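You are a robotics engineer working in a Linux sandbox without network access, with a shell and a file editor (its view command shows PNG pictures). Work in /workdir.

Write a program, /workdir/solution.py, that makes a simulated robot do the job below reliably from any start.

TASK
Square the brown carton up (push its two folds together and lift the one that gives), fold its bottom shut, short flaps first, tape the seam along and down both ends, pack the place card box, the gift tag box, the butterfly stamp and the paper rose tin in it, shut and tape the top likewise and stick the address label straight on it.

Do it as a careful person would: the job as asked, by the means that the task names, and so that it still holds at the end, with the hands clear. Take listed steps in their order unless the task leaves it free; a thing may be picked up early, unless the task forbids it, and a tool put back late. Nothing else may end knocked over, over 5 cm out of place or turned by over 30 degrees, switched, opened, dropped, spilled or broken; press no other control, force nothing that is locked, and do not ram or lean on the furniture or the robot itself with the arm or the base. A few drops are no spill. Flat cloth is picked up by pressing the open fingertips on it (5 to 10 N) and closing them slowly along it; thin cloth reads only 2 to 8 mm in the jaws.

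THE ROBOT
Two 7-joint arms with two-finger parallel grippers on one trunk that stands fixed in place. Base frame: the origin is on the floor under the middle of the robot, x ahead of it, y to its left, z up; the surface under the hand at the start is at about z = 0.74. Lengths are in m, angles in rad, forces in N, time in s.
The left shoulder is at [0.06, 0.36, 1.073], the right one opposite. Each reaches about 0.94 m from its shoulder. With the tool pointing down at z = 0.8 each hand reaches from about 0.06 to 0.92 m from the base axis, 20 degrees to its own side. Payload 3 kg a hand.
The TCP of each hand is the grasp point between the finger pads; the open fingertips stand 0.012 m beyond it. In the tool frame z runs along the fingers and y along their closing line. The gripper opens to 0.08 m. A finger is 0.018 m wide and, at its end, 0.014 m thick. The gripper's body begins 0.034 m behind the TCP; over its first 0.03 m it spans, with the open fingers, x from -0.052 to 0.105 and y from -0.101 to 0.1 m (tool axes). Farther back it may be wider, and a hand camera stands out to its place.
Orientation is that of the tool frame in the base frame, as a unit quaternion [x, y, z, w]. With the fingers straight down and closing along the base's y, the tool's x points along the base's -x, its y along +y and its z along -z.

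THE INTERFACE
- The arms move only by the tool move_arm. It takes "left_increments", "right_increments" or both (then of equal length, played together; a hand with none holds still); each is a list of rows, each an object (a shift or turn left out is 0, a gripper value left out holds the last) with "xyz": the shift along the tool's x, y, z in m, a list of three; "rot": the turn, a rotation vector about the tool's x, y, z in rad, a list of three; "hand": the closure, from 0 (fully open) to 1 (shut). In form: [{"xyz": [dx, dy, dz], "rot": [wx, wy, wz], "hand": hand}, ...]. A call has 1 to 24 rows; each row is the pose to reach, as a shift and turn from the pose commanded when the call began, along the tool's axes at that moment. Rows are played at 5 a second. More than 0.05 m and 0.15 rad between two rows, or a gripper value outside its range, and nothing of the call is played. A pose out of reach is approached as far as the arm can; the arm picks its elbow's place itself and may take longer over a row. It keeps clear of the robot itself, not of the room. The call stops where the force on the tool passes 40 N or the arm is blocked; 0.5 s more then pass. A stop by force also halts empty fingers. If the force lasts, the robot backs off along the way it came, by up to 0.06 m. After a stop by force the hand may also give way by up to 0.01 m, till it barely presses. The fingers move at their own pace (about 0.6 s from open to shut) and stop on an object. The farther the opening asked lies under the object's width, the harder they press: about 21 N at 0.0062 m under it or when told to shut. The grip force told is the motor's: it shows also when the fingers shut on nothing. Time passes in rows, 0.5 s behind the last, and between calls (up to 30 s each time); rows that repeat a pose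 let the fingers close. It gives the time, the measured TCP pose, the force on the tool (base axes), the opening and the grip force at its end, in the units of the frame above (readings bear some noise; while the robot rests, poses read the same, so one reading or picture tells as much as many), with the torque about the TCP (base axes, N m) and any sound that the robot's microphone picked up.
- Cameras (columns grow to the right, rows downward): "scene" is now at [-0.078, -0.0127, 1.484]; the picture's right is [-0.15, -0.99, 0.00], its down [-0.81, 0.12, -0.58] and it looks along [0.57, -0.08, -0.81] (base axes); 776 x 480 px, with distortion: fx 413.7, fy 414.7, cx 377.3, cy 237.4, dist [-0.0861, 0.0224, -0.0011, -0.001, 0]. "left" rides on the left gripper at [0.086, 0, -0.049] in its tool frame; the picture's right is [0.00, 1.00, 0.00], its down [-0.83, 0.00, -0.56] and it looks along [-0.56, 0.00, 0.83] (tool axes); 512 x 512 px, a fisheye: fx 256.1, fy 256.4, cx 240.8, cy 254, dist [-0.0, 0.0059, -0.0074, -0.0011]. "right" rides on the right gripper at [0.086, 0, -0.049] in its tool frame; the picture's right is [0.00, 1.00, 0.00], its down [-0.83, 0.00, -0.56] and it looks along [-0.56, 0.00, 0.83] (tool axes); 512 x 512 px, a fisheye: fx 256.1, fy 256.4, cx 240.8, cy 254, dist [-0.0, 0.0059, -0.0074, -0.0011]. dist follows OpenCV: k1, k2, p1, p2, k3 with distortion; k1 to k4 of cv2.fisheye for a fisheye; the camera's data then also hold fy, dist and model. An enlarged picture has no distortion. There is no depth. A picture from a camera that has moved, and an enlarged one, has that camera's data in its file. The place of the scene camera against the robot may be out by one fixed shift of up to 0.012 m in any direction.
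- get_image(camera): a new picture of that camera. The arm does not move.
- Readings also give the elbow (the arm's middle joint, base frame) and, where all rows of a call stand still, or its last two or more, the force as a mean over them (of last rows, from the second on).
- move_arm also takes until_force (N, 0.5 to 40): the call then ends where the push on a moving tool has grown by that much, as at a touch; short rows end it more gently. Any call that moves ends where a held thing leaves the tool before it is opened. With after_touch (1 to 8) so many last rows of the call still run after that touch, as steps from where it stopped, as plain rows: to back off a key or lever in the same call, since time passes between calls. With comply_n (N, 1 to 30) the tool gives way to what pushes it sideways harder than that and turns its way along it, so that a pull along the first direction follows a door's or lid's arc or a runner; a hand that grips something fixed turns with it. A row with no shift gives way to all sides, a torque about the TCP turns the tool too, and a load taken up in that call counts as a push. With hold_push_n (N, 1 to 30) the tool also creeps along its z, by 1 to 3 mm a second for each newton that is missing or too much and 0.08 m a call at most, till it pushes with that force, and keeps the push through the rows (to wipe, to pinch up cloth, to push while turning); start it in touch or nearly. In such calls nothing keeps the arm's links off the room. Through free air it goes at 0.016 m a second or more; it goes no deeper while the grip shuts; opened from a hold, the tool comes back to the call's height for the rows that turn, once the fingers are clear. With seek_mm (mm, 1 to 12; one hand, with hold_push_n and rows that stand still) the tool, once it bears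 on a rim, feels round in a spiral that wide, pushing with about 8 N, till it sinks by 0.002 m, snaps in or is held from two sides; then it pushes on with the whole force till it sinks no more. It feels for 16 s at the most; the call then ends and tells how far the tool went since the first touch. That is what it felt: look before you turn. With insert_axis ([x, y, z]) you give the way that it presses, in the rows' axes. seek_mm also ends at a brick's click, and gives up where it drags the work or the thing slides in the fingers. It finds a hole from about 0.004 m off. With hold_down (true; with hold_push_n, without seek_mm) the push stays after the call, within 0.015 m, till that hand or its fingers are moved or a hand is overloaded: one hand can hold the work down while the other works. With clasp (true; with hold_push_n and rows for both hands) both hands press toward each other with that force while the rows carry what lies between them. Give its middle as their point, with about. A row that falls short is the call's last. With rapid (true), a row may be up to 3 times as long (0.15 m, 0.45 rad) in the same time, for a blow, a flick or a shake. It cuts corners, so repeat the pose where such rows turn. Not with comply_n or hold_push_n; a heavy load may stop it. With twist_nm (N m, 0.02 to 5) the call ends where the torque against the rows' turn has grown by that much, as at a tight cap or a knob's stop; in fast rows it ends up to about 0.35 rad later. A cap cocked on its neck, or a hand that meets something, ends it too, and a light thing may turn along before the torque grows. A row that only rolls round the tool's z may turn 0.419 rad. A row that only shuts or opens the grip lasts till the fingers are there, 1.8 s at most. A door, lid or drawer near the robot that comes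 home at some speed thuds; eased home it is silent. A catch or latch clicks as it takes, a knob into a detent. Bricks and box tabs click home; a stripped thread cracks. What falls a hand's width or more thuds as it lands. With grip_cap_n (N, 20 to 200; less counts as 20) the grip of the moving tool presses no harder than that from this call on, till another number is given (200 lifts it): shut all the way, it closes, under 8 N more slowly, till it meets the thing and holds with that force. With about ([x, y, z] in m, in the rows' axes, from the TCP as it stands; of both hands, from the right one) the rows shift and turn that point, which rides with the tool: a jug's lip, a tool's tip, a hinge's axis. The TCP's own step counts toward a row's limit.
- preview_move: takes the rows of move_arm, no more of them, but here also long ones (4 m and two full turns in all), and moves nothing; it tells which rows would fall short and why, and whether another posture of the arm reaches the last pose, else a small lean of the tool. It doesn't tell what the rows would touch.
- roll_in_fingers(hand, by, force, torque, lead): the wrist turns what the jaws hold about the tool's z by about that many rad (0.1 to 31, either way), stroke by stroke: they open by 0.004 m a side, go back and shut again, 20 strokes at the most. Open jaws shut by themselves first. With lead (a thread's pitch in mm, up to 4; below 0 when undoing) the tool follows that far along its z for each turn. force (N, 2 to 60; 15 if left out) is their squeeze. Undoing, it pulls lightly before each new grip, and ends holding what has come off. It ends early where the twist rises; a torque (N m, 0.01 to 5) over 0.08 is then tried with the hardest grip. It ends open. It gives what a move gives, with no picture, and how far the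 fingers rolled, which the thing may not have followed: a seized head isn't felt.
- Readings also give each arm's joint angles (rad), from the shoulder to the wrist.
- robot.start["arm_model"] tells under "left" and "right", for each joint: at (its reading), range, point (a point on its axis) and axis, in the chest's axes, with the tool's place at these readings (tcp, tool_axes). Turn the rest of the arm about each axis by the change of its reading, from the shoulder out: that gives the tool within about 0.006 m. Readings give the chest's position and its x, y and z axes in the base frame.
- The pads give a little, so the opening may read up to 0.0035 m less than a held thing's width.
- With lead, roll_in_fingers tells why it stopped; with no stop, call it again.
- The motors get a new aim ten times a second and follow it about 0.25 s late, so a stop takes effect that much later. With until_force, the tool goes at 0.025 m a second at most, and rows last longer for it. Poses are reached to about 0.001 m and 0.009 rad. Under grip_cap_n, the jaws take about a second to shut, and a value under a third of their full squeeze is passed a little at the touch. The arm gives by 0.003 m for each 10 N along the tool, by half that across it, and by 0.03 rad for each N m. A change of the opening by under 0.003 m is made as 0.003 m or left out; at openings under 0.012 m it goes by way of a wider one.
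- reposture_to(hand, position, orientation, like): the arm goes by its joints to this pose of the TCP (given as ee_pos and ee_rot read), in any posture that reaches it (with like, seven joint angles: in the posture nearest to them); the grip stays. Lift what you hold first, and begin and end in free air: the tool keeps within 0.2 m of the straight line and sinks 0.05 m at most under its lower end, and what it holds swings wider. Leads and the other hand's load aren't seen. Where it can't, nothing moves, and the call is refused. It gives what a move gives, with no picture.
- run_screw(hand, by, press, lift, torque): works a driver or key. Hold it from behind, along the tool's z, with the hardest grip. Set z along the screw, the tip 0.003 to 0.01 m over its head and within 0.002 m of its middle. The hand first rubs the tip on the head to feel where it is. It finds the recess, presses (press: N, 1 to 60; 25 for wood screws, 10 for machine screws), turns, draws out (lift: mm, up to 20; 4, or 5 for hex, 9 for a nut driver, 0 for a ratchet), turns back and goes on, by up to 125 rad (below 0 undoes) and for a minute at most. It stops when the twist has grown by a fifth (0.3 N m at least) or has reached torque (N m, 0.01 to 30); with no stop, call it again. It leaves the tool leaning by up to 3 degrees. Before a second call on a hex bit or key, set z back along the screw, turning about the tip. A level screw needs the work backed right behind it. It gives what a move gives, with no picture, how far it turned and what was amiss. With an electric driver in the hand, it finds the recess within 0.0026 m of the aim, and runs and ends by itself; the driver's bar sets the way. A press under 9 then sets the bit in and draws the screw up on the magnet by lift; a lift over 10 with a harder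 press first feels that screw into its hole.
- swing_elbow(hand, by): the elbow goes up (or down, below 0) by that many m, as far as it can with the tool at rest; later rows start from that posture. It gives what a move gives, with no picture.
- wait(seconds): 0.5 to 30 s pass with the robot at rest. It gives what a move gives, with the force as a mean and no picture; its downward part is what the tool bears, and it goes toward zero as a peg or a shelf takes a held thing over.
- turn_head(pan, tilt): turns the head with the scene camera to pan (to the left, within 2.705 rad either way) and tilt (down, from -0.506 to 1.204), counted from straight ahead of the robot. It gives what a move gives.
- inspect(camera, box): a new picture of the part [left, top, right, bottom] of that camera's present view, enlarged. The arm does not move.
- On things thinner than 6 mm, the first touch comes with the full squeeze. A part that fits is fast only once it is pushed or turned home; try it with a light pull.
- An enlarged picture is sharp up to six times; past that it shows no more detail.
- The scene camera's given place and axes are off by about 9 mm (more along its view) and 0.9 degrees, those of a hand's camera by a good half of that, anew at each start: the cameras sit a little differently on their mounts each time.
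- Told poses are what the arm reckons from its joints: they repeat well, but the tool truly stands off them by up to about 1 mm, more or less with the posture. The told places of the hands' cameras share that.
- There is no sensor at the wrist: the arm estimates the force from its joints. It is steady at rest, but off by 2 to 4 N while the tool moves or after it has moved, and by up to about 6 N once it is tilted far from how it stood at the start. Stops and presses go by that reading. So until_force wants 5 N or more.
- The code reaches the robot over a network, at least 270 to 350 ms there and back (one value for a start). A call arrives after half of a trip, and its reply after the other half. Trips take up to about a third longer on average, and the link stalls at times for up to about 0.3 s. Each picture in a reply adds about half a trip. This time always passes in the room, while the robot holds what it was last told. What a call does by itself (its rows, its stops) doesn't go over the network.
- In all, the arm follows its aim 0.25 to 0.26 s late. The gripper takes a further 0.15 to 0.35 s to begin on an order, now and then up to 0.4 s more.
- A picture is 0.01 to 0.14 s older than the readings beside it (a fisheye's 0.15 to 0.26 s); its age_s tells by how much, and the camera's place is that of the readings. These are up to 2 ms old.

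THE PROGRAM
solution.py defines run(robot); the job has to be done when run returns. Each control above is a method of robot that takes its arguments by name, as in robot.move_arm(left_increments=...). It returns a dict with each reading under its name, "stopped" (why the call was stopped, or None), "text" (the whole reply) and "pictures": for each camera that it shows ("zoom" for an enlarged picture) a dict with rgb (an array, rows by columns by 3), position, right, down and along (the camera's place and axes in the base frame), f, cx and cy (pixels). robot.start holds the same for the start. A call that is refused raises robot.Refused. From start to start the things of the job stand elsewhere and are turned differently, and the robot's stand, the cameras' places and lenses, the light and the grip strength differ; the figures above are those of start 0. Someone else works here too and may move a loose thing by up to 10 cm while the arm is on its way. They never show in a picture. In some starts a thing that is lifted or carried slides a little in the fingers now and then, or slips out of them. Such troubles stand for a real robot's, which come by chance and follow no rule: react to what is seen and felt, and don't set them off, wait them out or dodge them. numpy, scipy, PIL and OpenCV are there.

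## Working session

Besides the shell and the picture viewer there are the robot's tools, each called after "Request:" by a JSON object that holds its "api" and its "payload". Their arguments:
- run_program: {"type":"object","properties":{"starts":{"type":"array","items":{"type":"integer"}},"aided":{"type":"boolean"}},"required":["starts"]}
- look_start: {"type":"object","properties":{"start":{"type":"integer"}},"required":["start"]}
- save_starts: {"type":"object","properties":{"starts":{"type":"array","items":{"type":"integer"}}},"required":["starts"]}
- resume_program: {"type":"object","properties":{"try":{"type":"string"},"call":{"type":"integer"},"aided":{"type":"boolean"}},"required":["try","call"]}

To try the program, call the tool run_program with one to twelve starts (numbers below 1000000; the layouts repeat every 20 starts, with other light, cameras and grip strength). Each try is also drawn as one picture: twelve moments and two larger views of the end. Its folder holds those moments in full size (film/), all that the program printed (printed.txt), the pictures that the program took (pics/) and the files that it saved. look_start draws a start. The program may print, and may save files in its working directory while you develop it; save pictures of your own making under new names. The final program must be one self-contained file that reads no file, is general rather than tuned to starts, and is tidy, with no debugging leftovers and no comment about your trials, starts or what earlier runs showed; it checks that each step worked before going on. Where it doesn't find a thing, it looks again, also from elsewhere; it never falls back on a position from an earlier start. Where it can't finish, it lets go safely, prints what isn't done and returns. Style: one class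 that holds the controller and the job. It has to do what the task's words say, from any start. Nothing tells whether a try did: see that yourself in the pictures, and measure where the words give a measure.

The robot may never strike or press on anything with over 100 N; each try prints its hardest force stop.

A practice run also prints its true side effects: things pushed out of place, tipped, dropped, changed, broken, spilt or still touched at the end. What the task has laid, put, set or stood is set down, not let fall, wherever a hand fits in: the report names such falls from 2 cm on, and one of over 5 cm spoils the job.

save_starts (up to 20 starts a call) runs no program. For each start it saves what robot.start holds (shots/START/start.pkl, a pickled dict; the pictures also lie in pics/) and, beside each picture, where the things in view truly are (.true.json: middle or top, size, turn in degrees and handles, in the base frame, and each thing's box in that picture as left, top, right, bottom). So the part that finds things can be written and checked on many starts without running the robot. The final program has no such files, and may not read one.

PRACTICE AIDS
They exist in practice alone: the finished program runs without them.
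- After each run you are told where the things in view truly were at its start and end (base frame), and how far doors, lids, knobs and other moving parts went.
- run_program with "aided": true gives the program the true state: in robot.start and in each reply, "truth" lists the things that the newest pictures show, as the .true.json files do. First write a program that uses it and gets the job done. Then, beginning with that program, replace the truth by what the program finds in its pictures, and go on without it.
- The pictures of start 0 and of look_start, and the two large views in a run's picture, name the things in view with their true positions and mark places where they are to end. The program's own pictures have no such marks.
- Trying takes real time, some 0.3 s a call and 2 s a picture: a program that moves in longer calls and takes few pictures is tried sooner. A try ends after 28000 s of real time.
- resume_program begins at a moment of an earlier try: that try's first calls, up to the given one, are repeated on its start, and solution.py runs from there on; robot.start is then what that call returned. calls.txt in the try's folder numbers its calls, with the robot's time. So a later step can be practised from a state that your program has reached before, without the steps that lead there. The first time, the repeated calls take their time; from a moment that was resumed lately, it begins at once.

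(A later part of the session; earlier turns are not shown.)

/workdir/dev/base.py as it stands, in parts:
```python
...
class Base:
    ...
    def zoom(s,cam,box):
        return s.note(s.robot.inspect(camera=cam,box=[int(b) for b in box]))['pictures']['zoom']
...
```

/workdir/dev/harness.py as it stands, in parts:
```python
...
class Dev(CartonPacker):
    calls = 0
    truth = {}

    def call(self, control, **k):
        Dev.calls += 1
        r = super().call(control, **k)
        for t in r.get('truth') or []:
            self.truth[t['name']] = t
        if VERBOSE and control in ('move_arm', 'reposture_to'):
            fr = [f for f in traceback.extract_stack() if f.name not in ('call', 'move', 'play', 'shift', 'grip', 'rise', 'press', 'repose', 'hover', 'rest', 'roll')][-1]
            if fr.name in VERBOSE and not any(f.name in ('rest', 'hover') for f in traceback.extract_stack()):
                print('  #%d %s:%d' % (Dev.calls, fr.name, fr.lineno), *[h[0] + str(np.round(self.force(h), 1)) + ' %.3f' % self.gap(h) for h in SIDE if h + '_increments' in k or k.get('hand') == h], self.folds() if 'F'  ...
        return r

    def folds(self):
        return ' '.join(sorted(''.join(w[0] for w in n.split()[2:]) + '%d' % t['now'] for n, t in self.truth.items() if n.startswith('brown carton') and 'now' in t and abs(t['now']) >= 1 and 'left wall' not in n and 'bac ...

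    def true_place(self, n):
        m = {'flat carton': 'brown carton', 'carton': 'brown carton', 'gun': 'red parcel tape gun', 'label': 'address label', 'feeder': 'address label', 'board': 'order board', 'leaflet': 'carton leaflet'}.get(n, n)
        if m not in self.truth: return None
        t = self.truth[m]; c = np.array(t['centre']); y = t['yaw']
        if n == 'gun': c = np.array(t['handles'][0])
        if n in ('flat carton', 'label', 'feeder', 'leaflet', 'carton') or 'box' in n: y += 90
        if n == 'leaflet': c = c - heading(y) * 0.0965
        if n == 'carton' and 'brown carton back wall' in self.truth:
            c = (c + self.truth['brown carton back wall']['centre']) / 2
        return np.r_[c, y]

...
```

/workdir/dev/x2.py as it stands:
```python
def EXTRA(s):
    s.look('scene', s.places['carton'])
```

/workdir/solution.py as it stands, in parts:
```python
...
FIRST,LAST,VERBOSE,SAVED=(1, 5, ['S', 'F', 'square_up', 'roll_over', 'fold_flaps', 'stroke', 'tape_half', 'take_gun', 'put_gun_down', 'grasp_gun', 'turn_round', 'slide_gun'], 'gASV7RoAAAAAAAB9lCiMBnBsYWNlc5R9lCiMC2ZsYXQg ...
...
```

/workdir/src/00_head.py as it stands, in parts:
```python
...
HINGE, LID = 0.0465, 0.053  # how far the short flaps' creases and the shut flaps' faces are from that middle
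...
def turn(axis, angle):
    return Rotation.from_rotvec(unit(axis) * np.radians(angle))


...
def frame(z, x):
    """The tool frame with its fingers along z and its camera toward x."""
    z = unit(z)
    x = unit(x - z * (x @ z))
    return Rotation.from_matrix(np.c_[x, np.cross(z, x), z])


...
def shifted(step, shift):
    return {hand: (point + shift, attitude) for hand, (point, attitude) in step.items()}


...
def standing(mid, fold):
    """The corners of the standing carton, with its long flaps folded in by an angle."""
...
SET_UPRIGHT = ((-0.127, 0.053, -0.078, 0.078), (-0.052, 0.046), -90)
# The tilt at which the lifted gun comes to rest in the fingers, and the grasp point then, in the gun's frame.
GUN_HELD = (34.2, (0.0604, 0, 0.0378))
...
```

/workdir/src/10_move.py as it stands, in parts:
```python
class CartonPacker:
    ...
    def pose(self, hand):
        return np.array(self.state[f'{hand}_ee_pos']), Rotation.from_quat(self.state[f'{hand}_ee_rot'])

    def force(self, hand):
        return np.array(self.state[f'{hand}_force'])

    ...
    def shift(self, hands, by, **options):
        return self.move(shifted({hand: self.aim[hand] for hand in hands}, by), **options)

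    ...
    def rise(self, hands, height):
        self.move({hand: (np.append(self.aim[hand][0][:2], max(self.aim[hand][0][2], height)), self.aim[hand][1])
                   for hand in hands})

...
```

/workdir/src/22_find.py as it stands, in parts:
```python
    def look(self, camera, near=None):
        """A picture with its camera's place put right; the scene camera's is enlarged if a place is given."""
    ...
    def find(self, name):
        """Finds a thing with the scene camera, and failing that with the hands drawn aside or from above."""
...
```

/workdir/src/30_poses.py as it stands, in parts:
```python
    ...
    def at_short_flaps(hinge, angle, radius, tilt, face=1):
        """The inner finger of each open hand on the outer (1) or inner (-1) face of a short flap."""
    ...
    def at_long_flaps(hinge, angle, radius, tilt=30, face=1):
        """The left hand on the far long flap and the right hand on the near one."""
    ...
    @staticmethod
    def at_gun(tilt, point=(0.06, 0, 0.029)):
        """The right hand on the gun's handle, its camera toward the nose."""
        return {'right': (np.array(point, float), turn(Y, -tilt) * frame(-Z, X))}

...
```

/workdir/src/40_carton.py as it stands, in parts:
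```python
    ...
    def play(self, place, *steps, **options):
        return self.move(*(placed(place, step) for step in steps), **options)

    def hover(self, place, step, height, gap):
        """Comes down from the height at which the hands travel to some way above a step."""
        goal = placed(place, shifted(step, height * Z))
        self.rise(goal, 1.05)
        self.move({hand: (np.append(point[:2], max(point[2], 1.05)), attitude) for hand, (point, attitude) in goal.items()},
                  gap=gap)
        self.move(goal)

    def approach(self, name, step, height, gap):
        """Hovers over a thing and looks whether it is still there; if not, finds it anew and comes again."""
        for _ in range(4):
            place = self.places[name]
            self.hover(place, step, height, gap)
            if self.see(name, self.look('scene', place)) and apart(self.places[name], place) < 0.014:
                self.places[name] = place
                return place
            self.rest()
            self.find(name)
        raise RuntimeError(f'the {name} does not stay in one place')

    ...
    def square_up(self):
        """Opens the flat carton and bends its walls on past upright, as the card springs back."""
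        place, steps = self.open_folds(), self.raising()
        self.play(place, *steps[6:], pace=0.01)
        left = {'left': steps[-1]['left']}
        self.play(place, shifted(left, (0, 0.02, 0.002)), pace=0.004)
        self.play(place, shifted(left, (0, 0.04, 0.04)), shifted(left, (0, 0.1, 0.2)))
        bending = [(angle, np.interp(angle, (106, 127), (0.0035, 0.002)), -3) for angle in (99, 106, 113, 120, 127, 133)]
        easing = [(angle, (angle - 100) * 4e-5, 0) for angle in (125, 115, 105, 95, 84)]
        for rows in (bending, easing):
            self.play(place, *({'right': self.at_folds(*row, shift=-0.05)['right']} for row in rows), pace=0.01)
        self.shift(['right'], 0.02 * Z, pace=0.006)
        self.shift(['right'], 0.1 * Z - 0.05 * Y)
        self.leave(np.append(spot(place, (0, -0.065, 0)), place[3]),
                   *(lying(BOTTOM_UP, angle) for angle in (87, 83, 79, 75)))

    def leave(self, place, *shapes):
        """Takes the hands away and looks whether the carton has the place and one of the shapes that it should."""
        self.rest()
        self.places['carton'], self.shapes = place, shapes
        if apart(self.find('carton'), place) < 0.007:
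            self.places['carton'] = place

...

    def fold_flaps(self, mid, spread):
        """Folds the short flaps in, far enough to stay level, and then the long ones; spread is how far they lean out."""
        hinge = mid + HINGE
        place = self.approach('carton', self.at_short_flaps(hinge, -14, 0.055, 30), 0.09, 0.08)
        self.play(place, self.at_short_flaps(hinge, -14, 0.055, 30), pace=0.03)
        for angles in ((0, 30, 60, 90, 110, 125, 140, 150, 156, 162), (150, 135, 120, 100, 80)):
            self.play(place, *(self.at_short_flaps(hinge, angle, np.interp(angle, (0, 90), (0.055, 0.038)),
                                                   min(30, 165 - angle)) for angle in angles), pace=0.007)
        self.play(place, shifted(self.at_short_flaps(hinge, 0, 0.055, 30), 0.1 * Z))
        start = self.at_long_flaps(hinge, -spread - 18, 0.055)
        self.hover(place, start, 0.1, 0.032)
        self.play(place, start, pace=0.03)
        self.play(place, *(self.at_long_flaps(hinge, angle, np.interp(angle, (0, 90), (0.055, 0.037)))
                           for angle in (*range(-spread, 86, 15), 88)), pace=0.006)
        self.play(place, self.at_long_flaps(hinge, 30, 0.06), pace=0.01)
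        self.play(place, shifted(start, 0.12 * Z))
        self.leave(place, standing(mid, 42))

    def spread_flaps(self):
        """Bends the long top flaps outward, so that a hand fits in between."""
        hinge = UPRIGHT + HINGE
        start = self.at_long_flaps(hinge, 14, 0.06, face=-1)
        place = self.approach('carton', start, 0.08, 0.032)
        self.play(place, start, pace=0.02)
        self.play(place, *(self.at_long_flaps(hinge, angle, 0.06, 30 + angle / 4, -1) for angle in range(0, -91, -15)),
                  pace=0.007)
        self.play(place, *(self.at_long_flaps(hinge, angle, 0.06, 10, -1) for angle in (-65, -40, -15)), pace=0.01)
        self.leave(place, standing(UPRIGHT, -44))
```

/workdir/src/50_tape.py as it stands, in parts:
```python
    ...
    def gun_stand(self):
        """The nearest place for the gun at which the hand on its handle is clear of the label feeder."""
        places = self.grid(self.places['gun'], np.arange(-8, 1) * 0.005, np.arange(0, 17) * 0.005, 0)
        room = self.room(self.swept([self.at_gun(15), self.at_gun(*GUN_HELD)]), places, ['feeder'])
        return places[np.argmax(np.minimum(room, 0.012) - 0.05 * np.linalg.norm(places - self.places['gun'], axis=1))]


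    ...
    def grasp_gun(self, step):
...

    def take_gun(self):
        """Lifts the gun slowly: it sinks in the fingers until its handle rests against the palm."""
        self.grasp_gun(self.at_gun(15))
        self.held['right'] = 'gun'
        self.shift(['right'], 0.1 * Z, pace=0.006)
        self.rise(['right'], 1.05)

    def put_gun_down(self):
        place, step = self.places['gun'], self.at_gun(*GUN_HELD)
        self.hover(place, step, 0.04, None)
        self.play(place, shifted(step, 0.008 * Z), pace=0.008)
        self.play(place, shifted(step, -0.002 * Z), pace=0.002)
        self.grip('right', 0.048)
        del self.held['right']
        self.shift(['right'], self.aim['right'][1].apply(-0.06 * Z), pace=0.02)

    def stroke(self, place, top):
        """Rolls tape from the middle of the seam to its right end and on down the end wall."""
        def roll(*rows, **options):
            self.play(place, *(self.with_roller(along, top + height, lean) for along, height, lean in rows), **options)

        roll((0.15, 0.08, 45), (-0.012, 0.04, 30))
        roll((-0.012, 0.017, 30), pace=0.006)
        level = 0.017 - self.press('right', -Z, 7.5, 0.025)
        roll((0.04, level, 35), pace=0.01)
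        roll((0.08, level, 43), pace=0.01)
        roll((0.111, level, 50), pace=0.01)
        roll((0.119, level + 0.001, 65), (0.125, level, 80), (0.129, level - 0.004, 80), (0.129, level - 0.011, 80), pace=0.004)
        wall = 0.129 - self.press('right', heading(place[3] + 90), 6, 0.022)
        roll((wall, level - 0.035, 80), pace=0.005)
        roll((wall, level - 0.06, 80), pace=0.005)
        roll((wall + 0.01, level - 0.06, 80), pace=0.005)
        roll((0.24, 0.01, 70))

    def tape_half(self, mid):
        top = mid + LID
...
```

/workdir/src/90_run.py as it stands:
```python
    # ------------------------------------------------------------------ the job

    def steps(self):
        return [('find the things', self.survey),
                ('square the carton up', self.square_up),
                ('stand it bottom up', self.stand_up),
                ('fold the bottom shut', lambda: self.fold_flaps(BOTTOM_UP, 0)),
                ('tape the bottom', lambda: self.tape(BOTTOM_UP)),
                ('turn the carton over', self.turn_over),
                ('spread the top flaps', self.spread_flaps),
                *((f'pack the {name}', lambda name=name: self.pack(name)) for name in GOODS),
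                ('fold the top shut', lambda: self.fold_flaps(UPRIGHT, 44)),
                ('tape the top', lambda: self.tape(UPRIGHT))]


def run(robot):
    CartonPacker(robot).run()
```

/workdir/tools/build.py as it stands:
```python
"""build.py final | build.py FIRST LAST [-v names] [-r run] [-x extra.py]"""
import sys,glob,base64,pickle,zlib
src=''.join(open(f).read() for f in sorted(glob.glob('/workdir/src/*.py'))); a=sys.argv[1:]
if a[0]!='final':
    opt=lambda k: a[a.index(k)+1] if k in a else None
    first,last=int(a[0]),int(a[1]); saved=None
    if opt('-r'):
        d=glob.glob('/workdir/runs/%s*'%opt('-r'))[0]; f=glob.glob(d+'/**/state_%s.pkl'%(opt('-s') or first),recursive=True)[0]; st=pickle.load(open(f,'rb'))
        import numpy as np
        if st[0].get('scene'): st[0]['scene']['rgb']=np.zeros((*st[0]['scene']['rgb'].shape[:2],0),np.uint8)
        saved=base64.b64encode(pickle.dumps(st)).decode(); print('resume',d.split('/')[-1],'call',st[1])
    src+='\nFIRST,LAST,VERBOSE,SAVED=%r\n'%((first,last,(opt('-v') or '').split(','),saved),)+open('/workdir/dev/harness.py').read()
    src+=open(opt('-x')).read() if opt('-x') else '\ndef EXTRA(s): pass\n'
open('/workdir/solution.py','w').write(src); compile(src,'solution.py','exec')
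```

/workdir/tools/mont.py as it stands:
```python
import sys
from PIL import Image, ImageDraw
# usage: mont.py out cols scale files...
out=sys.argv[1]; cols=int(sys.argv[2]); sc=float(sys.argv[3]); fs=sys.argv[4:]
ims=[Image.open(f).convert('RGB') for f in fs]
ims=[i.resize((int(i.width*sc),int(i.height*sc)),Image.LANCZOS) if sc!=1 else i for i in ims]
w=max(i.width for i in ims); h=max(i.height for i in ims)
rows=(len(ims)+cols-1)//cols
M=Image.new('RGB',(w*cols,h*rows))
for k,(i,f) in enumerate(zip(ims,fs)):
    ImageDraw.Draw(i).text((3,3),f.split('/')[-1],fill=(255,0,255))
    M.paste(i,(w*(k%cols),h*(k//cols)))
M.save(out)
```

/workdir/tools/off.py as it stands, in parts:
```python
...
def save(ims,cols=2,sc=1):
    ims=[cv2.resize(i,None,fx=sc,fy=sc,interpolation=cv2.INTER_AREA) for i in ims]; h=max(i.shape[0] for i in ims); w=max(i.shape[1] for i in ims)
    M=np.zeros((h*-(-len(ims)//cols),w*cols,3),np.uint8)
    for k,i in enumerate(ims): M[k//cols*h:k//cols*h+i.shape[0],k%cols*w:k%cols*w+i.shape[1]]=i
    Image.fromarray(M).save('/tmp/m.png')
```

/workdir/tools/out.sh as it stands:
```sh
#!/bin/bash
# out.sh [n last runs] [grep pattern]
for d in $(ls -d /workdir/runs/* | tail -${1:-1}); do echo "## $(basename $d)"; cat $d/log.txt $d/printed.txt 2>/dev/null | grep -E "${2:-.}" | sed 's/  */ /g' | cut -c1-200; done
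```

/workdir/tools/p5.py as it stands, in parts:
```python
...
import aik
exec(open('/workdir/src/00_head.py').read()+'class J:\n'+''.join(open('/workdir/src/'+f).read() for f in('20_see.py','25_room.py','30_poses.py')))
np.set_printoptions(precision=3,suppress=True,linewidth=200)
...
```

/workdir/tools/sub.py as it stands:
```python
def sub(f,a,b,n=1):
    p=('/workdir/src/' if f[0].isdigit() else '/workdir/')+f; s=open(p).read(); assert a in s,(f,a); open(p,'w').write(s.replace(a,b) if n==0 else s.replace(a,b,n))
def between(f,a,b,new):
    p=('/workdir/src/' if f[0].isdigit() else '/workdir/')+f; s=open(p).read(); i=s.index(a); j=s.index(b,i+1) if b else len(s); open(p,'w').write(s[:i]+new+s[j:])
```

```bash
cd /workdir; python3 - <<'E'
exec(open('/workdir/tools/sub.py').read())
between('40_carton.py',"    def fold_flaps(","    def spread_flaps(",'''    def fold_short_flaps(self, hinge, most):
        """Bends the short flaps right down to the end walls, from where they spring back to about level."""
        start = self.at_short_flaps(hinge, -14, 0.055, 30)
        place = self.approach('carton', start, 0.09, 0.08)
        self.play(place, start, pace=0.03)
        for angles in ((0, 30, 60, 90, 110, 125, 140), (150, 160, 168, most, most), (160, 140, 120, 100, 80)):
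            self.play(place, *(self.at_short_flaps(hinge, angle, np.interp(angle, (0, 90), (0.055, 0.038)),
                                                   np.clip(165 - angle, -3, 30)) for angle in angles), pace=0.007)
        self.play(place, shifted(self.at_short_flaps(hinge, 0, 0.055, 30), 0.1 * Z))
        return place

    def fold_long_flaps(self, place, hinge, spread):
        """Folds the long flaps down from how far they lean out. Returns False if they catch on the short ones."""
        def fold(*angles, **options):
            return self.play(place, *(self.at_long_flaps(hinge, angle, np.interp(angle, (0, 90), (0.055, 0.037)))
                                      for angle in angles), pace=0.006, **options)

        start = self.at_long_flaps(hinge, -spread - 18, 0.055)
        self.hover(place, start, 0.1, 0.032)
        self.play(place, start, pace=0.03)
        free = fold(*range(-spread, 46, 15), until_force=16)
        if free:
            fold(60, 75, 90)
            self.play(place, self.at_long_flaps(hinge, 30, 0.06), pace=0.01)
        self.play(place, shifted(start, 0.12 * Z))
        return free

    def fold_flaps(self, mid, spread):
        for most in (175, 180, 184):
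            place = self.fold_short_flaps(mid + HINGE, most)
            if self.fold_long_flaps(place, mid + HINGE, spread):
                return self.leave(place, standing(mid, 42))
        raise RuntimeError('the long flaps catch on the short ones')

''')
sub('90_run.py',"UPRIGHT, 44","UPRIGHT, 45")
sub('dev/harness.py',"'rest', 'roll')","'rest', 'roll', 'fold')")
E
python3 tools/build.py 3 5 -r 062 -v S,F,fold_short_flaps,fold_long_flaps,stroke,tape_half,take_gun,put_gun_down,grasp_gun,turn_round,slide_gun -x dev/x2.py
```

```text
resume 062_start7 call 72
```

Request:
{"api": "resume_program", "payload": {"try": "062_start7", "call": 72, "aided": true}}

```text
start 7: the program ran to its end; ended at 283 s after 77 calls; force stops 0; side effects: carton back bottom is still touched; carton front bottom is still touched; oc gun is still touched; picture: runs/063_start7/film.png
truly, at the start (base frame, m): brown carton middle [0.51, 0.07, 0.742], turned -90.0 degrees; place card box middle [0.523, 0.368, 0.762], turned 101.0 degrees; brown carton inside top [0.465, 0.07, 0.818], turned -90.0 degrees; gift tag box middle [0.502, 0.46, 0.76], turned 101.0 degrees; butterfly stamp middle [0.653, 0.393, 0.759], turned 106.0 degrees; paper rose tin middle [0.635, 0.486, 0.762], turned 101.0 degrees; address label middle [0.544, -0.435, 0.815], turned -90.0 degrees; carton leaflet middle [0.83, -0.02, 0.873], turned -90.0 degrees; brown carton back top flap middle [0.599, -0.08, 0.751], turned to 0.0 degrees (shut 90.0, open 0.0); brown carton back wall middle [0.51, -0.08, 0.751], turned to 178.0 degrees (shut 90.0, open 0.0); red parcel tape gun middle [0.53, -0.29, 0.769], turned 0.0 degrees; order board middle [0.575, 0.426, 0.743], turned 101.0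 degrees; brown carton front top flap middle [0.599, 0.07, 0.742], turned to 0.0 degrees (shut 90.0, open 0.0); brown carton back bottom flap middle [0.421, -0.08, 0.751], turned to 0.0 degrees (shut 90.0, open 0.0); brown carton left top flap middle [0.595, 0.105, 0.748], turned to 0.0 degrees (shut 90.0, open 0.0); brown carton left bottom flap middle [0.425, 0.105, 0.748], turned to 0.0 degrees (shut 90.0, open 0.0)
truly, at the end (base frame, m): brown carton middle [0.438, 0.075, 0.866], turned -104.0 degrees; place card box middle [0.523, 0.368, 0.762], turned 101.0 degrees; brown carton inside top [0.512, 0.056, 0.911], turned -104.0 degrees; gift tag box middle [0.502, 0.46, 0.76], turned 101.0 degrees; butterfly stamp middle [0.653, 0.393, 0.759], turned 106.0 degrees; paper rose tin middle [0.635, 0.486, 0.762], turned 101.0 degrees; address label middle [0.544, -0.435, 0.815], turned -90.0 degrees; brown carton left bottom flap middle [0.528, 0.125, 0.913], turned to 90.5 degrees (shut 90.0, open 0.0); red parcel tape gun middle [0.449, -0.188, 0.98], turned 51.0 degrees; brown carton front bottom flap middle [0.475, 0.066, 0.917], turned to 90.3 degrees (shut 90.0, open 0.0); brown carton back bottom flap middle [0.548, 0.04, 0.917], turned to 90.3 degrees (shut 90.0, open 0.0); brown carton left wall middle [0.539, 0.161, 0.866], turned to 87.4 degrees (shut 90.0, open 0.0); brown carton back wall middle [0.585, 0.031, 0.866], turned to 92.6 degrees (shut 90.0, open 0.0); brown carton right bottom flap middle [0.495, -0.019, 0.913], turned to 90.0 degrees (shut 90.0, open 0.0); brown carton left top flap middle [0.539, 0.161, 0.781], turned to 0.0 degrees (shut 90.0, open 0.0); brown carton front top flap middle [0.439, 0.075, 0.778], turned to 1.1 degrees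 (shut 90.0, open 0.0)
truly, parts that move: brown carton back top flap turns from 90 (shut) to 0 (open) degrees: 0 at the start, -0.7 to 1 on the way, 1 at the end; brown carton back wall turns from 90 (shut) to 0 (open) degrees: 178 at the start, 45 to 178 on the way, 92.6 at the end; brown carton front top flap turns from 90 (shut) to 0 (open) degrees: 0 at the start, -0.1 to 1.3 on the way, 1.1 at the end; brown carton back bottom flap turns from 90 (shut) to 0 (open) degrees: 0 at the start, 0 to 90.3 on the way, 90.3 at the end; brown carton left top flap turns from 90 (shut) to 0 (open) degrees: 0 at the start, 0 to 0 on the way, 0 at the end; brown carton left bottom flap turns from 90 (shut) to 0 (open) degrees: 0 at the start, 0 to 169.8 on the way, 90.5 at the end; brown carton right top flap turns from 90 (shut) to 0 (open) degrees: -0 at the start, -0 to -0 on the way, -0 at the end; brown carton right wall turns from 90 (shut) to 0 (open) degrees: 2 at the start, 2 to 135 on the way, 87.4 at the end
```

```bash
cd /workdir; tools/out.sh
```

```text
## 063_start7
 #76 see carton True score 0.76/0.76 moved [-5.9 -2.2 -0.1] err carton -2.9 -3.7 -0.1
 #77 fold_short_flaps:795 l[ 2.6 -1.9 2.1] 0.080 r[-1. 0.8 0.4] 0.080 rw89
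 #78 fold_short_flaps:797 l[ 2.1 -3.2 5. ] 0.080 r[1.3 2.5 6.1] 0.080 lbf133 rbf132 rw89
 #79 fold_short_flaps:797 l[-1.4 -6. 1. ] 0.080 r[0. 4.6 2.8] 0.080 lbf169 rbf167 rw89
 #80 fold_short_flaps:797 l[ 0.7 -1.4 -1.5] 0.080 r[0.6 1.1 0.5] 0.080 lbf90 rbf89 rw88
 #81 fold_short_flaps:799 l[ 2. -1.7 -3.3] 0.080 r[ 0.1 1.5 -0.6] 0.080 lbf90 rbf89 rw88
 #85 fold_long_flaps:810 l[ 2. -3.3 -1.2] 0.032 r[ 0.8 0.9 -0.6] 0.033 lbf90 rbf89 rw88
 #86 fold_long_flaps:811 l[ 5. -2.3 10.8] 0.032 r[-1.1 -0.3 5.9] 0.033 bbf40 fbf41 lbf90 rbf89 rw87
 #87 fold_long_flaps:813 l[-2.9 0.5 12.2] 0.032 r[5.7 0.3 9.9] 0.033 bbf82 fbf77 lbf90 rbf89 rw87
 #88 fold_long_flaps:814 l[ 0. -2.4 -2.3] 0.032 r[ 1.2 1.1 -0.9] 0.033 bbf40 btf1 fbf37 lbf90 rbf89 rw87
 #89 fold_long_flaps:815 l[ 1.1 -0.4 -1.7] 0.032 r[ 1.2 1.1 -0.8] 0.033 bbf40 btf1 fbf37 lbf90 rbf89 rw87
 #95 see carton True score 0.59/0.59 moved [-5.3 0.3 -2.8] err carton -5.3 -1.7 -2.8
== 4 fold the bottom shut: call 95 t 193 [ 0.505 0.05 0.74 -17.795] bbf40 btf1 fbf37 lbf90 rbf89 rw87 carton -5.3 -1.7 -2.8
 #96 grasp_gun:859 r[-0.3 0.3 1.5] 0.033 bbf40 btf1 fbf37 lbf90 rbf89 rw87
 #97 grasp_gun:860 r[0.6 0.6 1. ] 0.033 bbf40 btf1 fbf37 lbf90 rbf89 rw87
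 #101 see gun True score 0.91/0.91 moved [ 1.9 -0.6 -0.5] err gun 2.4 -0.8 -0.1
 #102 grasp_gun:862 r[-1.1 1.8 1.2] 0.049 bbf40 btf1 fbf37 lbf90 rbf89 rw87
 #103 grasp_gun:863 r[0.7 0.4 1.4] 0.049 bbf40 btf1 fbf37 lbf90 rbf89 rw87
 #104 grasp_gun:864 r[0.9 0.8 1.7] 0.022 bbf40 btf1 fbf37 lbf90 rbf89 rw87
 #105 slide_gun:873 r[1.3 1.2 1.3] 0.022 bbf40 btf1 fbf37 lbf90 rbf89 rw87
 #106 slide_gun:874 r[0.4 0.4 0.9] 0.048 bbf40 btf1 fbf37 lbf90 rbf89 rw87
 #107 slide_gun:875 r[-1.1 1.8 0.4] 0.048 bbf40 btf1 fbf37 lbf90 rbf89 rw87
 #108 grasp_gun:859 r[0.9 1.6 1.4] 0.048 bbf40 btf1 fbf37 lbf90 rbf89 rw87
 #109 grasp_gun:860 r[ 0.6 1.1 -0.7] 0.048 bbf40 btf1 fbf37 lbf90 rbf89 rw87
 #113 see gun True score 0.92/0.91 moved [ 0. -1.3 -0.2] err gun 2.6 -0.4 0.2
 #114 grasp_gun:862 r[1. 0.5 0.6] 0.048 bbf40 btf1 fbf37 lbf90 rbf89 rw87
 #115 grasp_gun:863 r[1.2 1.7 0.9] 0.048 bbf40 btf1 fbf37 lbf90 rbf89 rw87
 #116 grasp_gun:864 r[1.1 1.3 0.9] 0.022 bbf40 btf1 fbf37 lbf90 rbf89 rw87
 #117 take_gun:882 r[ 1.3 0.6 -4.7] 0.022 bbf40 btf1 fbf37 lbf90 rbf89 rw87
 #118 take_gun:883 r[ 0.3 0.4 -3.6] 0.022 bbf40 btf1 fbf37 lbf90 rbf89 rw87
 #122 see carton True score 0.57/0.53 moved [1.6 0.3 2.8] err carton -3.7 -1.4 0.0
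 #123 tape_half:916 l[ 1.4 -0.8 10.5] 0.063 bbf71 btf1 fbf71 lbf90 rbf89 rw87
 #124 tape_half:917 l[ 1.8 0.1 14. ] 0.062 bbf90 btf1 fbf90 ftf1 lbf90 rbf90 rw87
 #125 stroke:899 r[-4.5 1.1 -2.1] 0.022 bbf90 btf1 fbf90 ftf1 lbf90 rbf90 rw87
 #126 stroke:900 r[-4.3 0.9 -0.6] 0.022 bbf90 btf1 fbf90 ftf1 lbf90 rbf90 rw87
 #127 stroke:901 r[-4.8 1.6 -0.9] 0.022 bbf90 btf1 fbf90 ftf1 lbf90 rbf90 rw87
 #128 stroke:901 r[-5.2 1.9 -0.9] 0.022 bbf90 btf1 fbf90 ftf1 lbf90 rbf90 rw87
 #129 stroke:901 r[-5.3 1.7 -1.2] 0.022 bbf90 btf1 fbf90 ftf1 lbf90 rbf90 rw87
 #130 stroke:901 r[-5.2 1.8 -0.9] 0.022 bbf90 btf1 fbf90 ftf1 lbf90 rbf90 rw87
 #131 stroke:901 r[-4.8 2.1 1.1] 0.022 bbf90 btf1 fbf90 ftf1 lbf90 rbf90 rw87
 #132 stroke:901 r[-5.2 2. 5.8] 0.022 bbf90 btf1 fbf90 ftf1 lbf90 rbf90 rw87
 #133 stroke:901 r[-5.7 1.3 7.6] 0.022 bbf90 btf1 fbf90 ftf1 lbf90 rbf90 rw87
 #134 stroke:902 r[-4.3 2.7 6. ] 0.022 bbf90 btf1 fbf90 ftf1 lbf90 rbf90 rw87
 #135 stroke:903 r[-4.9 2.7 6.9] 0.022 bbf90 btf1 fbf90 ftf1 lbf90 rbf90 rw87
 #136 stroke:904 r[-5.9 1.1 -1.4] 0.022 bbf90 btf1 fbf90 ftf1 lbf90 rbf90 rw87
 #137 stroke:905 r[-5.2 0.7 -1.9] 0.022 bbf90 btf1 fbf90 ftf1 lbf90 rbf90 rw87
 #138 stroke:905 r[-5.9 -0.2 -1.9] 0.022 bbf90 btf1 fbf90 ftf1 lbf90 rbf90 rw87
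 #139 stroke:906 r[-5.8 0. -1.2] 0.022 bbf90 btf1 fbf90 ftf1 lbf90 rbf90 rw87
 #140 stroke:906 r[-5.3 0.6 -1.5] 0.022 bbf90 btf1 fbf90 ftf1 lbf90 rbf90 rw87
 #141 stroke:906 r[-5.3 0.9 -1.8] 0.022 bbf90 btf1 fbf90 ftf1 lbf90 rbf90 rw87
 #142 stroke:906 r[-4.9 1.1 -1.3] 0.022 bbf90 btf1 fbf90 ftf1 lbf90 rbf90 rw87
 #143 stroke:906 r[-4.5 0.5 -1.6] 0.022 bbf90 btf1 fbf90 ftf1 lbf90 rbf90 rw87
 #144 stroke:906 r[-5. -0.4 -2. ] 0.022 bbf90 btf1 fbf90 ftf1 lbf90 rbf90 rw87
 #145 stroke:906 r[-6.7 -5.3 -1.2] 0.022 bbf90 btf1 fbf90 ftf1 lbf90 rbf90 rw87
 #146 stroke:906 r[-6.6 -5.1 -1.2] 0.022 bbf90 btf1 fbf90 ftf1 lbf90 rbf90 rw87
 #147 stroke:906 r[-6.9 -5.5 -1.4] 0.022 bbf90 btf1 fbf90 ftf1 lbf90 rbf90 rw87
 #148 stroke:906 r[-6.9 -4.6 -1.7] 0.022 bbf90 btf1 fbf90 ftf1 lbf90 rbf90 rw87
FAILED at call 148
 File "solution.py", line 918, in tape_half
 self.stroke(place, top)
 ~~~~~~~~~~~^^^^^^^^^^^^
 File "solution.py", line 906, in stroke
 wall = 0.129 - self.press('right', heading(place[3] + 90), 6, 0.022)
 ~~~~~~~~~~^^^^^^^^^^^^^^^^^^^^^^^^^^^^^^^^^^^^^^^^^^^
 File "solution.py", line 266, in press
 raise RuntimeError(f'the {hand} hand found nothing to press on')
RuntimeError: the right hand found nothing to press on
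left [0.528 0.117 0.933] [ 1.7 1.5 14.9] [-1.06 1.14 1.49 2.26 -0.92 0.94 -0.9 ]
right [ 0.429 -0.215 0.968] [-6.9 -4.6 -1.7] [-1.44 1.47 1.38 2.31 -0.12 1.35 -3.18]
time_s: 282.2
left_ee_pos: [0.5278, 0.117, 0.9328]
left_ee_rot: [0.786, 0.58, -0.173, 0.129]
left_force: [1.7, 1.5, 14.9]
left_ft_torque: [-0.16, -0.04, 0.19]
left_finger_gap: 0.063
left_gripper_force: 0.2
left_joint angles: [-1.056, 1.143, 1.489, 2.258, -0.925, 0.942, -0.899]
left_elbow: [0.275, 0.
```

```bash
cd /workdir; cat dev/gun.py; python3 tools/mont.py /tmp/m.png 2 0.8 $(ls runs/063_start7/pics/*.png | tail -2)
```

```text
E=np.array([0.0088,0,0.0123]); F=np.array([0,0,0.0123]); EB=np.array([-0.0088,0,0.0123])
AG=0.0604; CG=0.0088; BETA=34.2
def dirn(az): return np.array([np.cos(np.radians(az)),np.sin(np.radians(az)),0])
def tool(h,a,b,beta=BETA,ag=AG,cg=CG):
    B=np.radians(beta); c=np.cross(a,b); return h+ag*a+cg*c, frame(a*np.sin(B)-c*np.cos(B),x=(a*np.cos(B)+c*np.sin(B)))
def gunpose(p,m,lean,beta=BETA):
    t=np.radians(lean); a=-Z*np.cos(t)-m*np.sin(t); b=-m*np.cos(t)+Z*np.sin(t)
    return tool(p-0.2357*a+0.0314*b,a,b,beta)
def extra(s):
    return ' '.join(l for l in s.r['text'].split('\n') if ':' not in l or l.split(':')[0] not in s.r and not l.startswith(('force stops','head','chest')))[:300]
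def gun(s,tag):
    for t in s.r['truth']:
        if 'tape' in t['name']:
            p,R=s.pose('right'); h=np.array(t['handles'][0]); g=np.array(t['centre']); d=R.inv().apply(g-h)
            print(tag,'gun',t.get('centre'),t.get('yaw'),t.get('tilt'),'handle in tool',np.round(R.inv().apply(h-p),4),'beta',round(np.degrees(np.arctan2(d[2],d[0])),1),'side',round(d[1],4))
```

View /tmp/m.png

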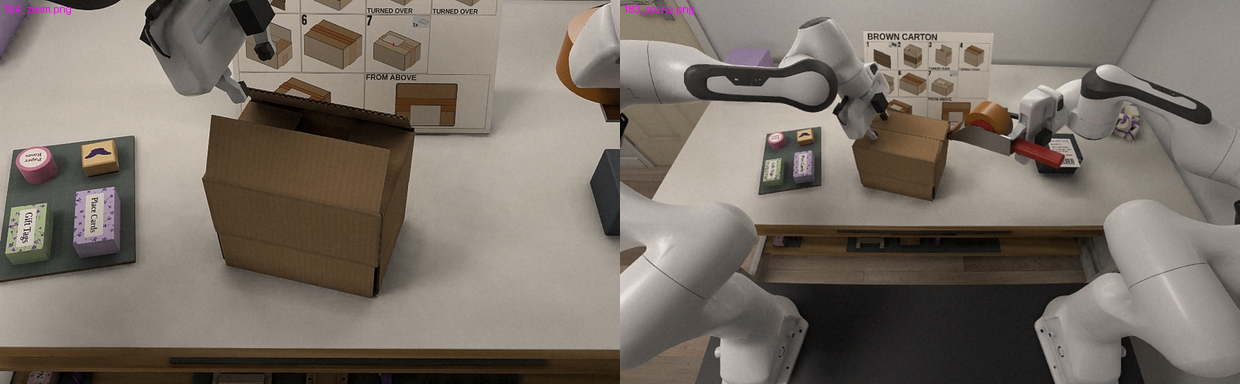

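```bash
cd /workdir; python3 - <<'E'
exec(open('/workdir/tools/sub.py').read())
between('50_tape.py',"    def take_gun(","    def put_gun_down(",'''    def take_gun(self):
        self.grasp_gun(self.at_gun(*GUN_HELD))
        self.held['right'] = 'gun'
        self.shift(['right'], 0.04 * Z, pace=0.008)
        self.rise(['right'], 1.05)

''')
sub('50_tape.py',"[self.at_gun(15), self.at_gun(*GUN_HELD)]","[self.at_gun(*GUN_HELD)]")
sub('30_poses.py',"def at_gun(tilt, point=(0.06, 0, 0.029))","def at_gun(tilt, point)")
sub('00_head.py',"# The tilt at which the lifted gun comes to rest in the fingers, and the grasp point then, in the gun's frame.","# The hand's tilt and grasp point, in the gun's frame, at which the palm keeps the heavy nose from sinking.")
sub('40_carton.py',"place) < 0.007:","place) < 0.014:")
sub('40_carton.py',"for angle in (87, 83, 79, 75)))\n","for angle in (87, 83, 79, 75)))\n        self.find('carton')\n")
sub('dev/harness.py',"    def true_place(self, n):",'''    def gun(self):
        t = self.truth['red parcel tape gun']; p, R = self.pose('right'); h = np.array(t['handles'][0]); d = R.inv().apply(np.array(t['centre']) - h)
        beta = np.degrees(np.arctan2(d[2], d[0])); q = turn(Y, beta).apply(R.inv().apply(p - h))
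        return 'gun beta %.1f side %.1f a %.1f b %.1f c %.1f' % (beta, d[1] * 1e3, q[0] * 1e3, q[1] * 1e3, -q[2] * 1e3)

    def true_place(self, n):''')
sub('dev/harness.py',"self.folds() if 'F' in VERBOSE else '',","self.folds() if 'F' in VERBOSE else '', self.gun() if 'G' in VERBOSE and self.held.get('right') == 'gun' else '',")
sub('dev/harness.py',"if fr.name in VERBOSE and not","if fr.name in VERBOSE and not (self.last == (fr.lineno, tuple(np.round(self.force('right') / 3))) and fr.name == 'stroke') and not")
sub('dev/harness.py',"        return r\n\n    def folds","            self.last = (fr.lineno, tuple(np.round(self.force('right') / 3)))\n        return r\n\n    def folds")
sub('dev/harness.py',"    calls = 0\n","    calls = 0\n    last = None\n")
sub('50_tape.py',"        roll((0.24, 0.01, 70))\n","        roll((0.24, 0.01, 70))\n        self.look('scene', place) #DEV\n")
E
python3 tools/build.py 4 5 -r 063 -v S,G,stroke,tape_half,take_gun,put_gun_down,turn_round -x dev/x2.py
```

```text
resume 063_start7 call 95
```

Request:
{"api": "resume_program", "payload": {"try": "063_start7", "call": 95, "aided": true}}

```text
start 7: the program ran to its end; ended at 387 s after 103 calls; force stops 1, the hardest at 57 N; side effects: oc gun is still touched; picture: runs/064_start7/film.png
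truly, at the start (base frame, m): brown carton middle [0.51, 0.07, 0.742], turned -90.0 degrees; place card box middle [0.523, 0.368, 0.762], turned 101.0 degrees; brown carton inside top [0.465, 0.07, 0.818], turned -90.0 degrees; gift tag box middle [0.502, 0.46, 0.76], turned 101.0 degrees; butterfly stamp middle [0.653, 0.393, 0.759], turned 106.0 degrees; paper rose tin middle [0.635, 0.486, 0.762], turned 101.0 degrees; address label middle [0.544, -0.435, 0.815], turned -90.0 degrees; carton leaflet middle [0.83, -0.02, 0.873], turned -90.0 degrees; brown carton back top flap middle [0.599, -0.08, 0.751], turned to 0.0 degrees (shut 90.0, open 0.0); brown carton back wall middle [0.51, -0.08, 0.751], turned to 178.0 degrees (shut 90.0, open 0.0); red parcel tape gun middle [0.53, -0.29, 0.769], turned 0.0 degrees; order board middle [0.575, 0.426, 0.743], turned 101.0 degrees; brown carton front top flap middle [0.599, 0.07, 0.742], turned to 0.0 degrees (shut 90.0, open 0.0); brown carton back bottom flap middle [0.421, -0.08, 0.751], turned to 0.0 degrees (shut 90.0, open 0.0); brown carton left top flap middle [0.595, 0.105, 0.748], turned to 0.0 degrees (shut 90.0, open 0.0); brown carton left bottom flap middle [0.425, 0.105, 0.748], turned to 0.0 degrees (shut 90.0, open 0.0)
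truly, at the end (base frame, m): brown carton middle [0.576, 0.025, 0.866], turned 73.0 degrees; place card box middle [0.523, 0.368, 0.762], turned 101.0 degrees; brown carton inside top [0.503, 0.048, 0.911], turned 73.0 degrees; gift tag box middle [0.502, 0.46, 0.76], turned 101.0 degrees; butterfly stamp middle [0.653, 0.393, 0.759], turned 106.0 degrees; paper rose tin middle [0.635, 0.486, 0.762], turned 101.0 degrees; address label middle [0.544, -0.435, 0.815], turned -90.0 degrees; red parcel tape gun middle [0.509, -0.287, 0.769], turned 0.0 degrees; label feeder middle [0.57, -0.435, 0.777], turned -90.0 degrees; brown carton left top flap middle [0.47, -0.056, 0.782], turned to 0.0 degrees (shut 90.0, open 0.0); brown carton left wall middle [0.47, -0.056, 0.866], turned to 87.5 degrees (shut 90.0, open 0.0); brown carton left bottom flap middle [0.483, -0.02, 0.913], turned to 90.5 degrees (shut 90.0, open 0.0); brown carton right wall middle [0.537, 0.158, 0.866], turned to 87.5 degrees (shut 90.0, open 0.0); brown carton right bottom flap middle [0.524, 0.122, 0.913], turned to 90.0 degrees (shut 90.0, open 0.0); order board middle [0.575, 0.426, 0.743], turned 101.0 degrees; brown carton front top flap middle [0.575, 0.025, 0.778], turned to 1.1 degrees (shut 90.0, open 0.0)
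truly, parts that move: brown carton back top flap turns from 90 (shut) to 0 (open) degrees: 0 at the start, -0.3 to 1 on the way, 0.3 at the end; brown carton back wall turns from 90 (shut) to 0 (open) degrees: 178 at the start, 90.7 to 178 on the way, 92.5 at the end; brown carton front top flap turns from 90 (shut) to 0 (open) degrees: 0 at the start, -0.1 to 1.1 on the way, 1.1 at the end; brown carton back bottom flap turns from 90 (shut) to 0 (open) degrees: 0 at the start, 0 to 90.3 on the way, 90.2 at the end; brown carton left top flap turns from 90 (shut) to 0 (open) degrees: 0 at the start, 0 to 0 on the way, 0 at the end; brown carton left bottom flap turns from 90 (shut) to 0 (open) degrees: 0 at the start, 0 to 169.8 on the way, 90.5 at the end; brown carton left wall turns from 90 (shut) to 0 (open) degrees: 89.2 at the start, 87.4 to 89.3 on the way, 87.5 at the end; brown carton right bottom flap turns from 90 (shut) to 0 (open) degrees: -0 at the start, -0 to 167.3 on the way, 90 at the end
```

```bash
cd /workdir; tools/out.sh
```

```text
## 064_start7
 #101 see gun True score 0.92/0.92 moved [ 0.6 -0.3 -0.6] err gun 1.2 -0.5 -0.2
 #113 see gun True score 0.91/0.91 moved [-0.9 -0.3 0.6] err gun 0.6 -0.5 0.1
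 #117 take_gun:882 r[ 1.7 0.6 -5.9] 0.022 gun beta 34.2 side -17.5 a 61.3 b 0.3 c 8.7
 #118 take_gun:883 r[ 1.3 0.9 -5. ] 0.022 gun beta 34.2 side -17.5 a 60.7 b 0.1 c 9.1
 #122 see carton True score 0.57/0.57 moved [0.6 0. 0. ] err carton -4.7 -1.7 -2.8
 #123 tape_half:917 l[ 2.3 -0.7 11.2] 0.063 gun beta 34.2 side -17.5 a 61.0 b -0.1 c 9.0
 #124 tape_half:918 l[ 1.3 -3.8 19. ] 0.062 gun beta 34.2 side -17.5 a 60.8 b -0.1 c 9.0
 #125 stroke:899 r[-5.3 1.9 0. ] 0.022 gun beta 33.7 side -16.8 a 60.4 b 0.4 c 8.9
 #126 stroke:900 r[-4.8 1.2 0.5] 0.022 gun beta 34.1 side -17.4 a 60.8 b -0.1 c 9.0
 #127 stroke:901 r[-4.6 1.2 0.2] 0.022 gun beta 33.9 side -16.6 a 60.1 b 0.4 c 8.9
 #129 stroke:901 r[-5.6 -0.7 4.3] 0.022 gun beta 34.2 side -18.0 a 60.9 b -0.3 c 9.3
 #130 stroke:901 r[-5.6 -1.9 8. ] 0.022 gun beta 34.2 side -17.6 a 61.3 b 0.2 c 9.3
 #131 stroke:902 r[-5.1 3. 5.4] 0.022 gun beta 34.4 side -17.6 a 60.4 b -0.4 c 9.3
 #132 stroke:903 r[-4.9 3. 5.5] 0.022 gun beta 34.5 side -18.6 a 60.8 b -0.5 c 8.8
 #133 stroke:904 r[-5.1 -0.6 3.2] 0.022 gun beta 33.7 side -17.4 a 61.0 b 0.1 c 8.7
 #134 stroke:905 r[-5.7 0.9 -1.8] 0.022 gun beta 33.7 side -16.9 a 60.9 b 0.7 c 9.1
 #136 stroke:906 r[-5.1 0.8 -2. ] 0.022 gun beta 33.7 side -17.3 a 60.6 b 0.4 c 8.8
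 #139 stroke:906 r[-7. -4.4 -1.3] 0.022 gun beta 34.1 side -17.8 a 60.3 b -0.2 c 9.1
 #140 stroke:906 r[-7.8 -6.7 -1.1] 0.022 gun beta 34.0 side -17.3 a 60.0 b -0.0 c 8.8
 #141 stroke:907 r[-7.4 -6.4 -1.4] 0.022 gun beta 34.3 side -16.7 a 61.0 b 0.6 c 8.6
 #142 stroke:908 r[-6.9 -5.9 -2. ] 0.022 gun beta 34.4 side -16.2 a 61.0 b 0.7 c 9.0
 #143 stroke:909 r[-5.7 0.2 -2.8] 0.022 gun beta 34.5 side -17.5 a 60.7 b -0.2 c 9.5
 #144 stroke:910 r[-5.5 1.4 -3.1] 0.022 gun beta 33.9 side -16.7 a 60.4 b 0.2 c 9.2
 #149 put_gun_down:888 r[ 0.9 1.3 -4.4] 0.022 gun beta 34.4 side -17.6 a 60.2 b 0.3 c 9.1
 #150 put_gun_down:889 r[2.2 1.8 2.1] 0.022 gun beta 34.4 side -17.4 a 60.9 b 0.4 c 8.8
 #151 put_gun_down:890 r[2. 1.3 0.3] 0.048 gun beta 34.3 side -17.6 a 60.1 b 0.4 c 9.0
 #152 put_gun_down:892 r[ 1. 1.7 -1. ] 0.048 
 #153 tape_half:921 l[ 3.9 -0.4 -1.9] 0.064 
 #159 see carton True score 0.60/0.60 moved [ 0.9 -2.8 2.7] err carton -3.4 -5.5 -0.1
 #163 see carton True score 0.46/0.45 moved [2.2 1.9 2.8] err carton -2.1 -0.8 0.0
 #164 turn_round:782 l[ 0.5 -1.7 0. ] 0.050 r[-0.1 0.9 1.1] 0.051 
 #165 turn_round:783 l[ 1. -0.7 -0.6] 0.050 r[0. 0.6 0.9] 0.051 
 #166 turn_round:784 l[ 0.5 0.5 -0.2] 0.050 r[-0.8 1.3 1.6] 0.051 
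 #167 turn_round:786 l[ 1.4 -1.4 -0.8] 0.050 r[-0.4 0.9 0.8] 0.051 
 #168 turn_round:787 l[ 0.5 -1.1 -3.6] 0.050 r[0.5 0.9 0.4] 0.051 
 #174 see carton True score 0.67/0.67 moved [-4.7 -4.4 0.9] err carton -2.5 -4.6 1.1
 #178 see carton True score 0.49/0.48 moved [-3.8 -5. 0.4] err carton -1.6 -5.2 0.6
 #179 turn_round:782 l[ 1. -1.4 0.3] 0.050 r[0. 1.3 2. ] 0.051 
 #180 turn_round:783 l[ 8.2 -0.9 -0.3] 0.050 r[-8.3 -1.1 3.2] 0.051 
 #181 turn_round:784 l[2.7 5.8 1. ] 0.050 r[-1.3 -5.5 4.3] 0.050 
 #182 turn_round:786 l[ 0.3 -1.1 0.3] 0.050 r[0.8 2.5 1.7] 0.049 
 #183 turn_round:787 l[ 2.1 -1.5 -3.8] 0.050 r[0.8 1.1 2. ] 0.049 
 #189 see carton True score 0.63/0.58 moved [-5. -4.4 0.4] err carton -3.8 -5.1 -0.4
 #195 see gun True score 0.90/0.90 moved [ 2.5 -0.3 -0.4] err gun 2.1 -0.8 -0.4
FAILED at call 197
 File "solution.py", line 864, in grasp_gun
 self.play(place, step, pace=0.008)
 ~~~~~~~~~^^^^^^^^^^^^^^^^^^^^^^^^^
 File "solution.py", line 629, in play
 return self.move(*(placed(place, step) for step in steps), **options)
 ~~~~~~~~~^^^^^^^^^^^^^^^^^^^^^^^^^^^^^^^^^^^^^^^^^^^^^^^^^^^^^
 File "solution.py", line 252, in move
 raise RuntimeError(stopped or f'the {short[0]} hand fell short of its pose')
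RuntimeError: stopped in row 5 (right hand): the force on the tool passed its limit at 57 N (the readings are from after the stop); the commanded pose is now the measured one
left [0.6 0.401 1.08 ] [ 1.5 -0.8 -3. ] [-1.58 0.57 1.7 2.04 -0.6 1.25 0.35]
right [ 0.479 -0.306 0.799] [ 1.2 0.6 -0.4] [-1.42 0.95 1.17 2.67 -2.48 0.72 -1.38]
time_s: 386.5
left_ee_pos: [0.6003, 0.4009, 1.0798]
left_ee_rot: [0.0, 1.0, 0.0, 0.0]
left_force: [1.5, -0.8, -3.0]
left_ft_torque: [-0.02, 0.14, 0.08]
left_finger_gap: 0.05
left_gripper_force: 0.0
left_joint angles: [-1.583, 0.567, 1.7, 2.04, -0.597, 1.246, 0.354]
left_elbow: [0.1399, 0.5222, 1.344
```

```bash
cd /workdir; ls runs/064_start7/pics/*.png | tail -9 | xargs -n1 basename | tr '\n' ' '; python3 - <<'E'
from PIL import Image; import glob
fs=sorted(glob.glob('/workdir/runs/064_start7/pics/*zoom.png'))
ims=[Image.open(f) for f in (fs[-5],fs[-3],fs[-1])]
M=Image.new('RGB',(1260,400))
for k,i in enumerate(ims): M.paste(i.crop((200,60,620,460)),(420*k,0))
M.save('/tmp/m.png')
E
```

```text
156_zoom.png 182_zoom.png 198_zoom.png 202_zoom.png 214_zoom.png 219_zoom.png 231_zoom.png 237_right.png 240_scene.png 
```

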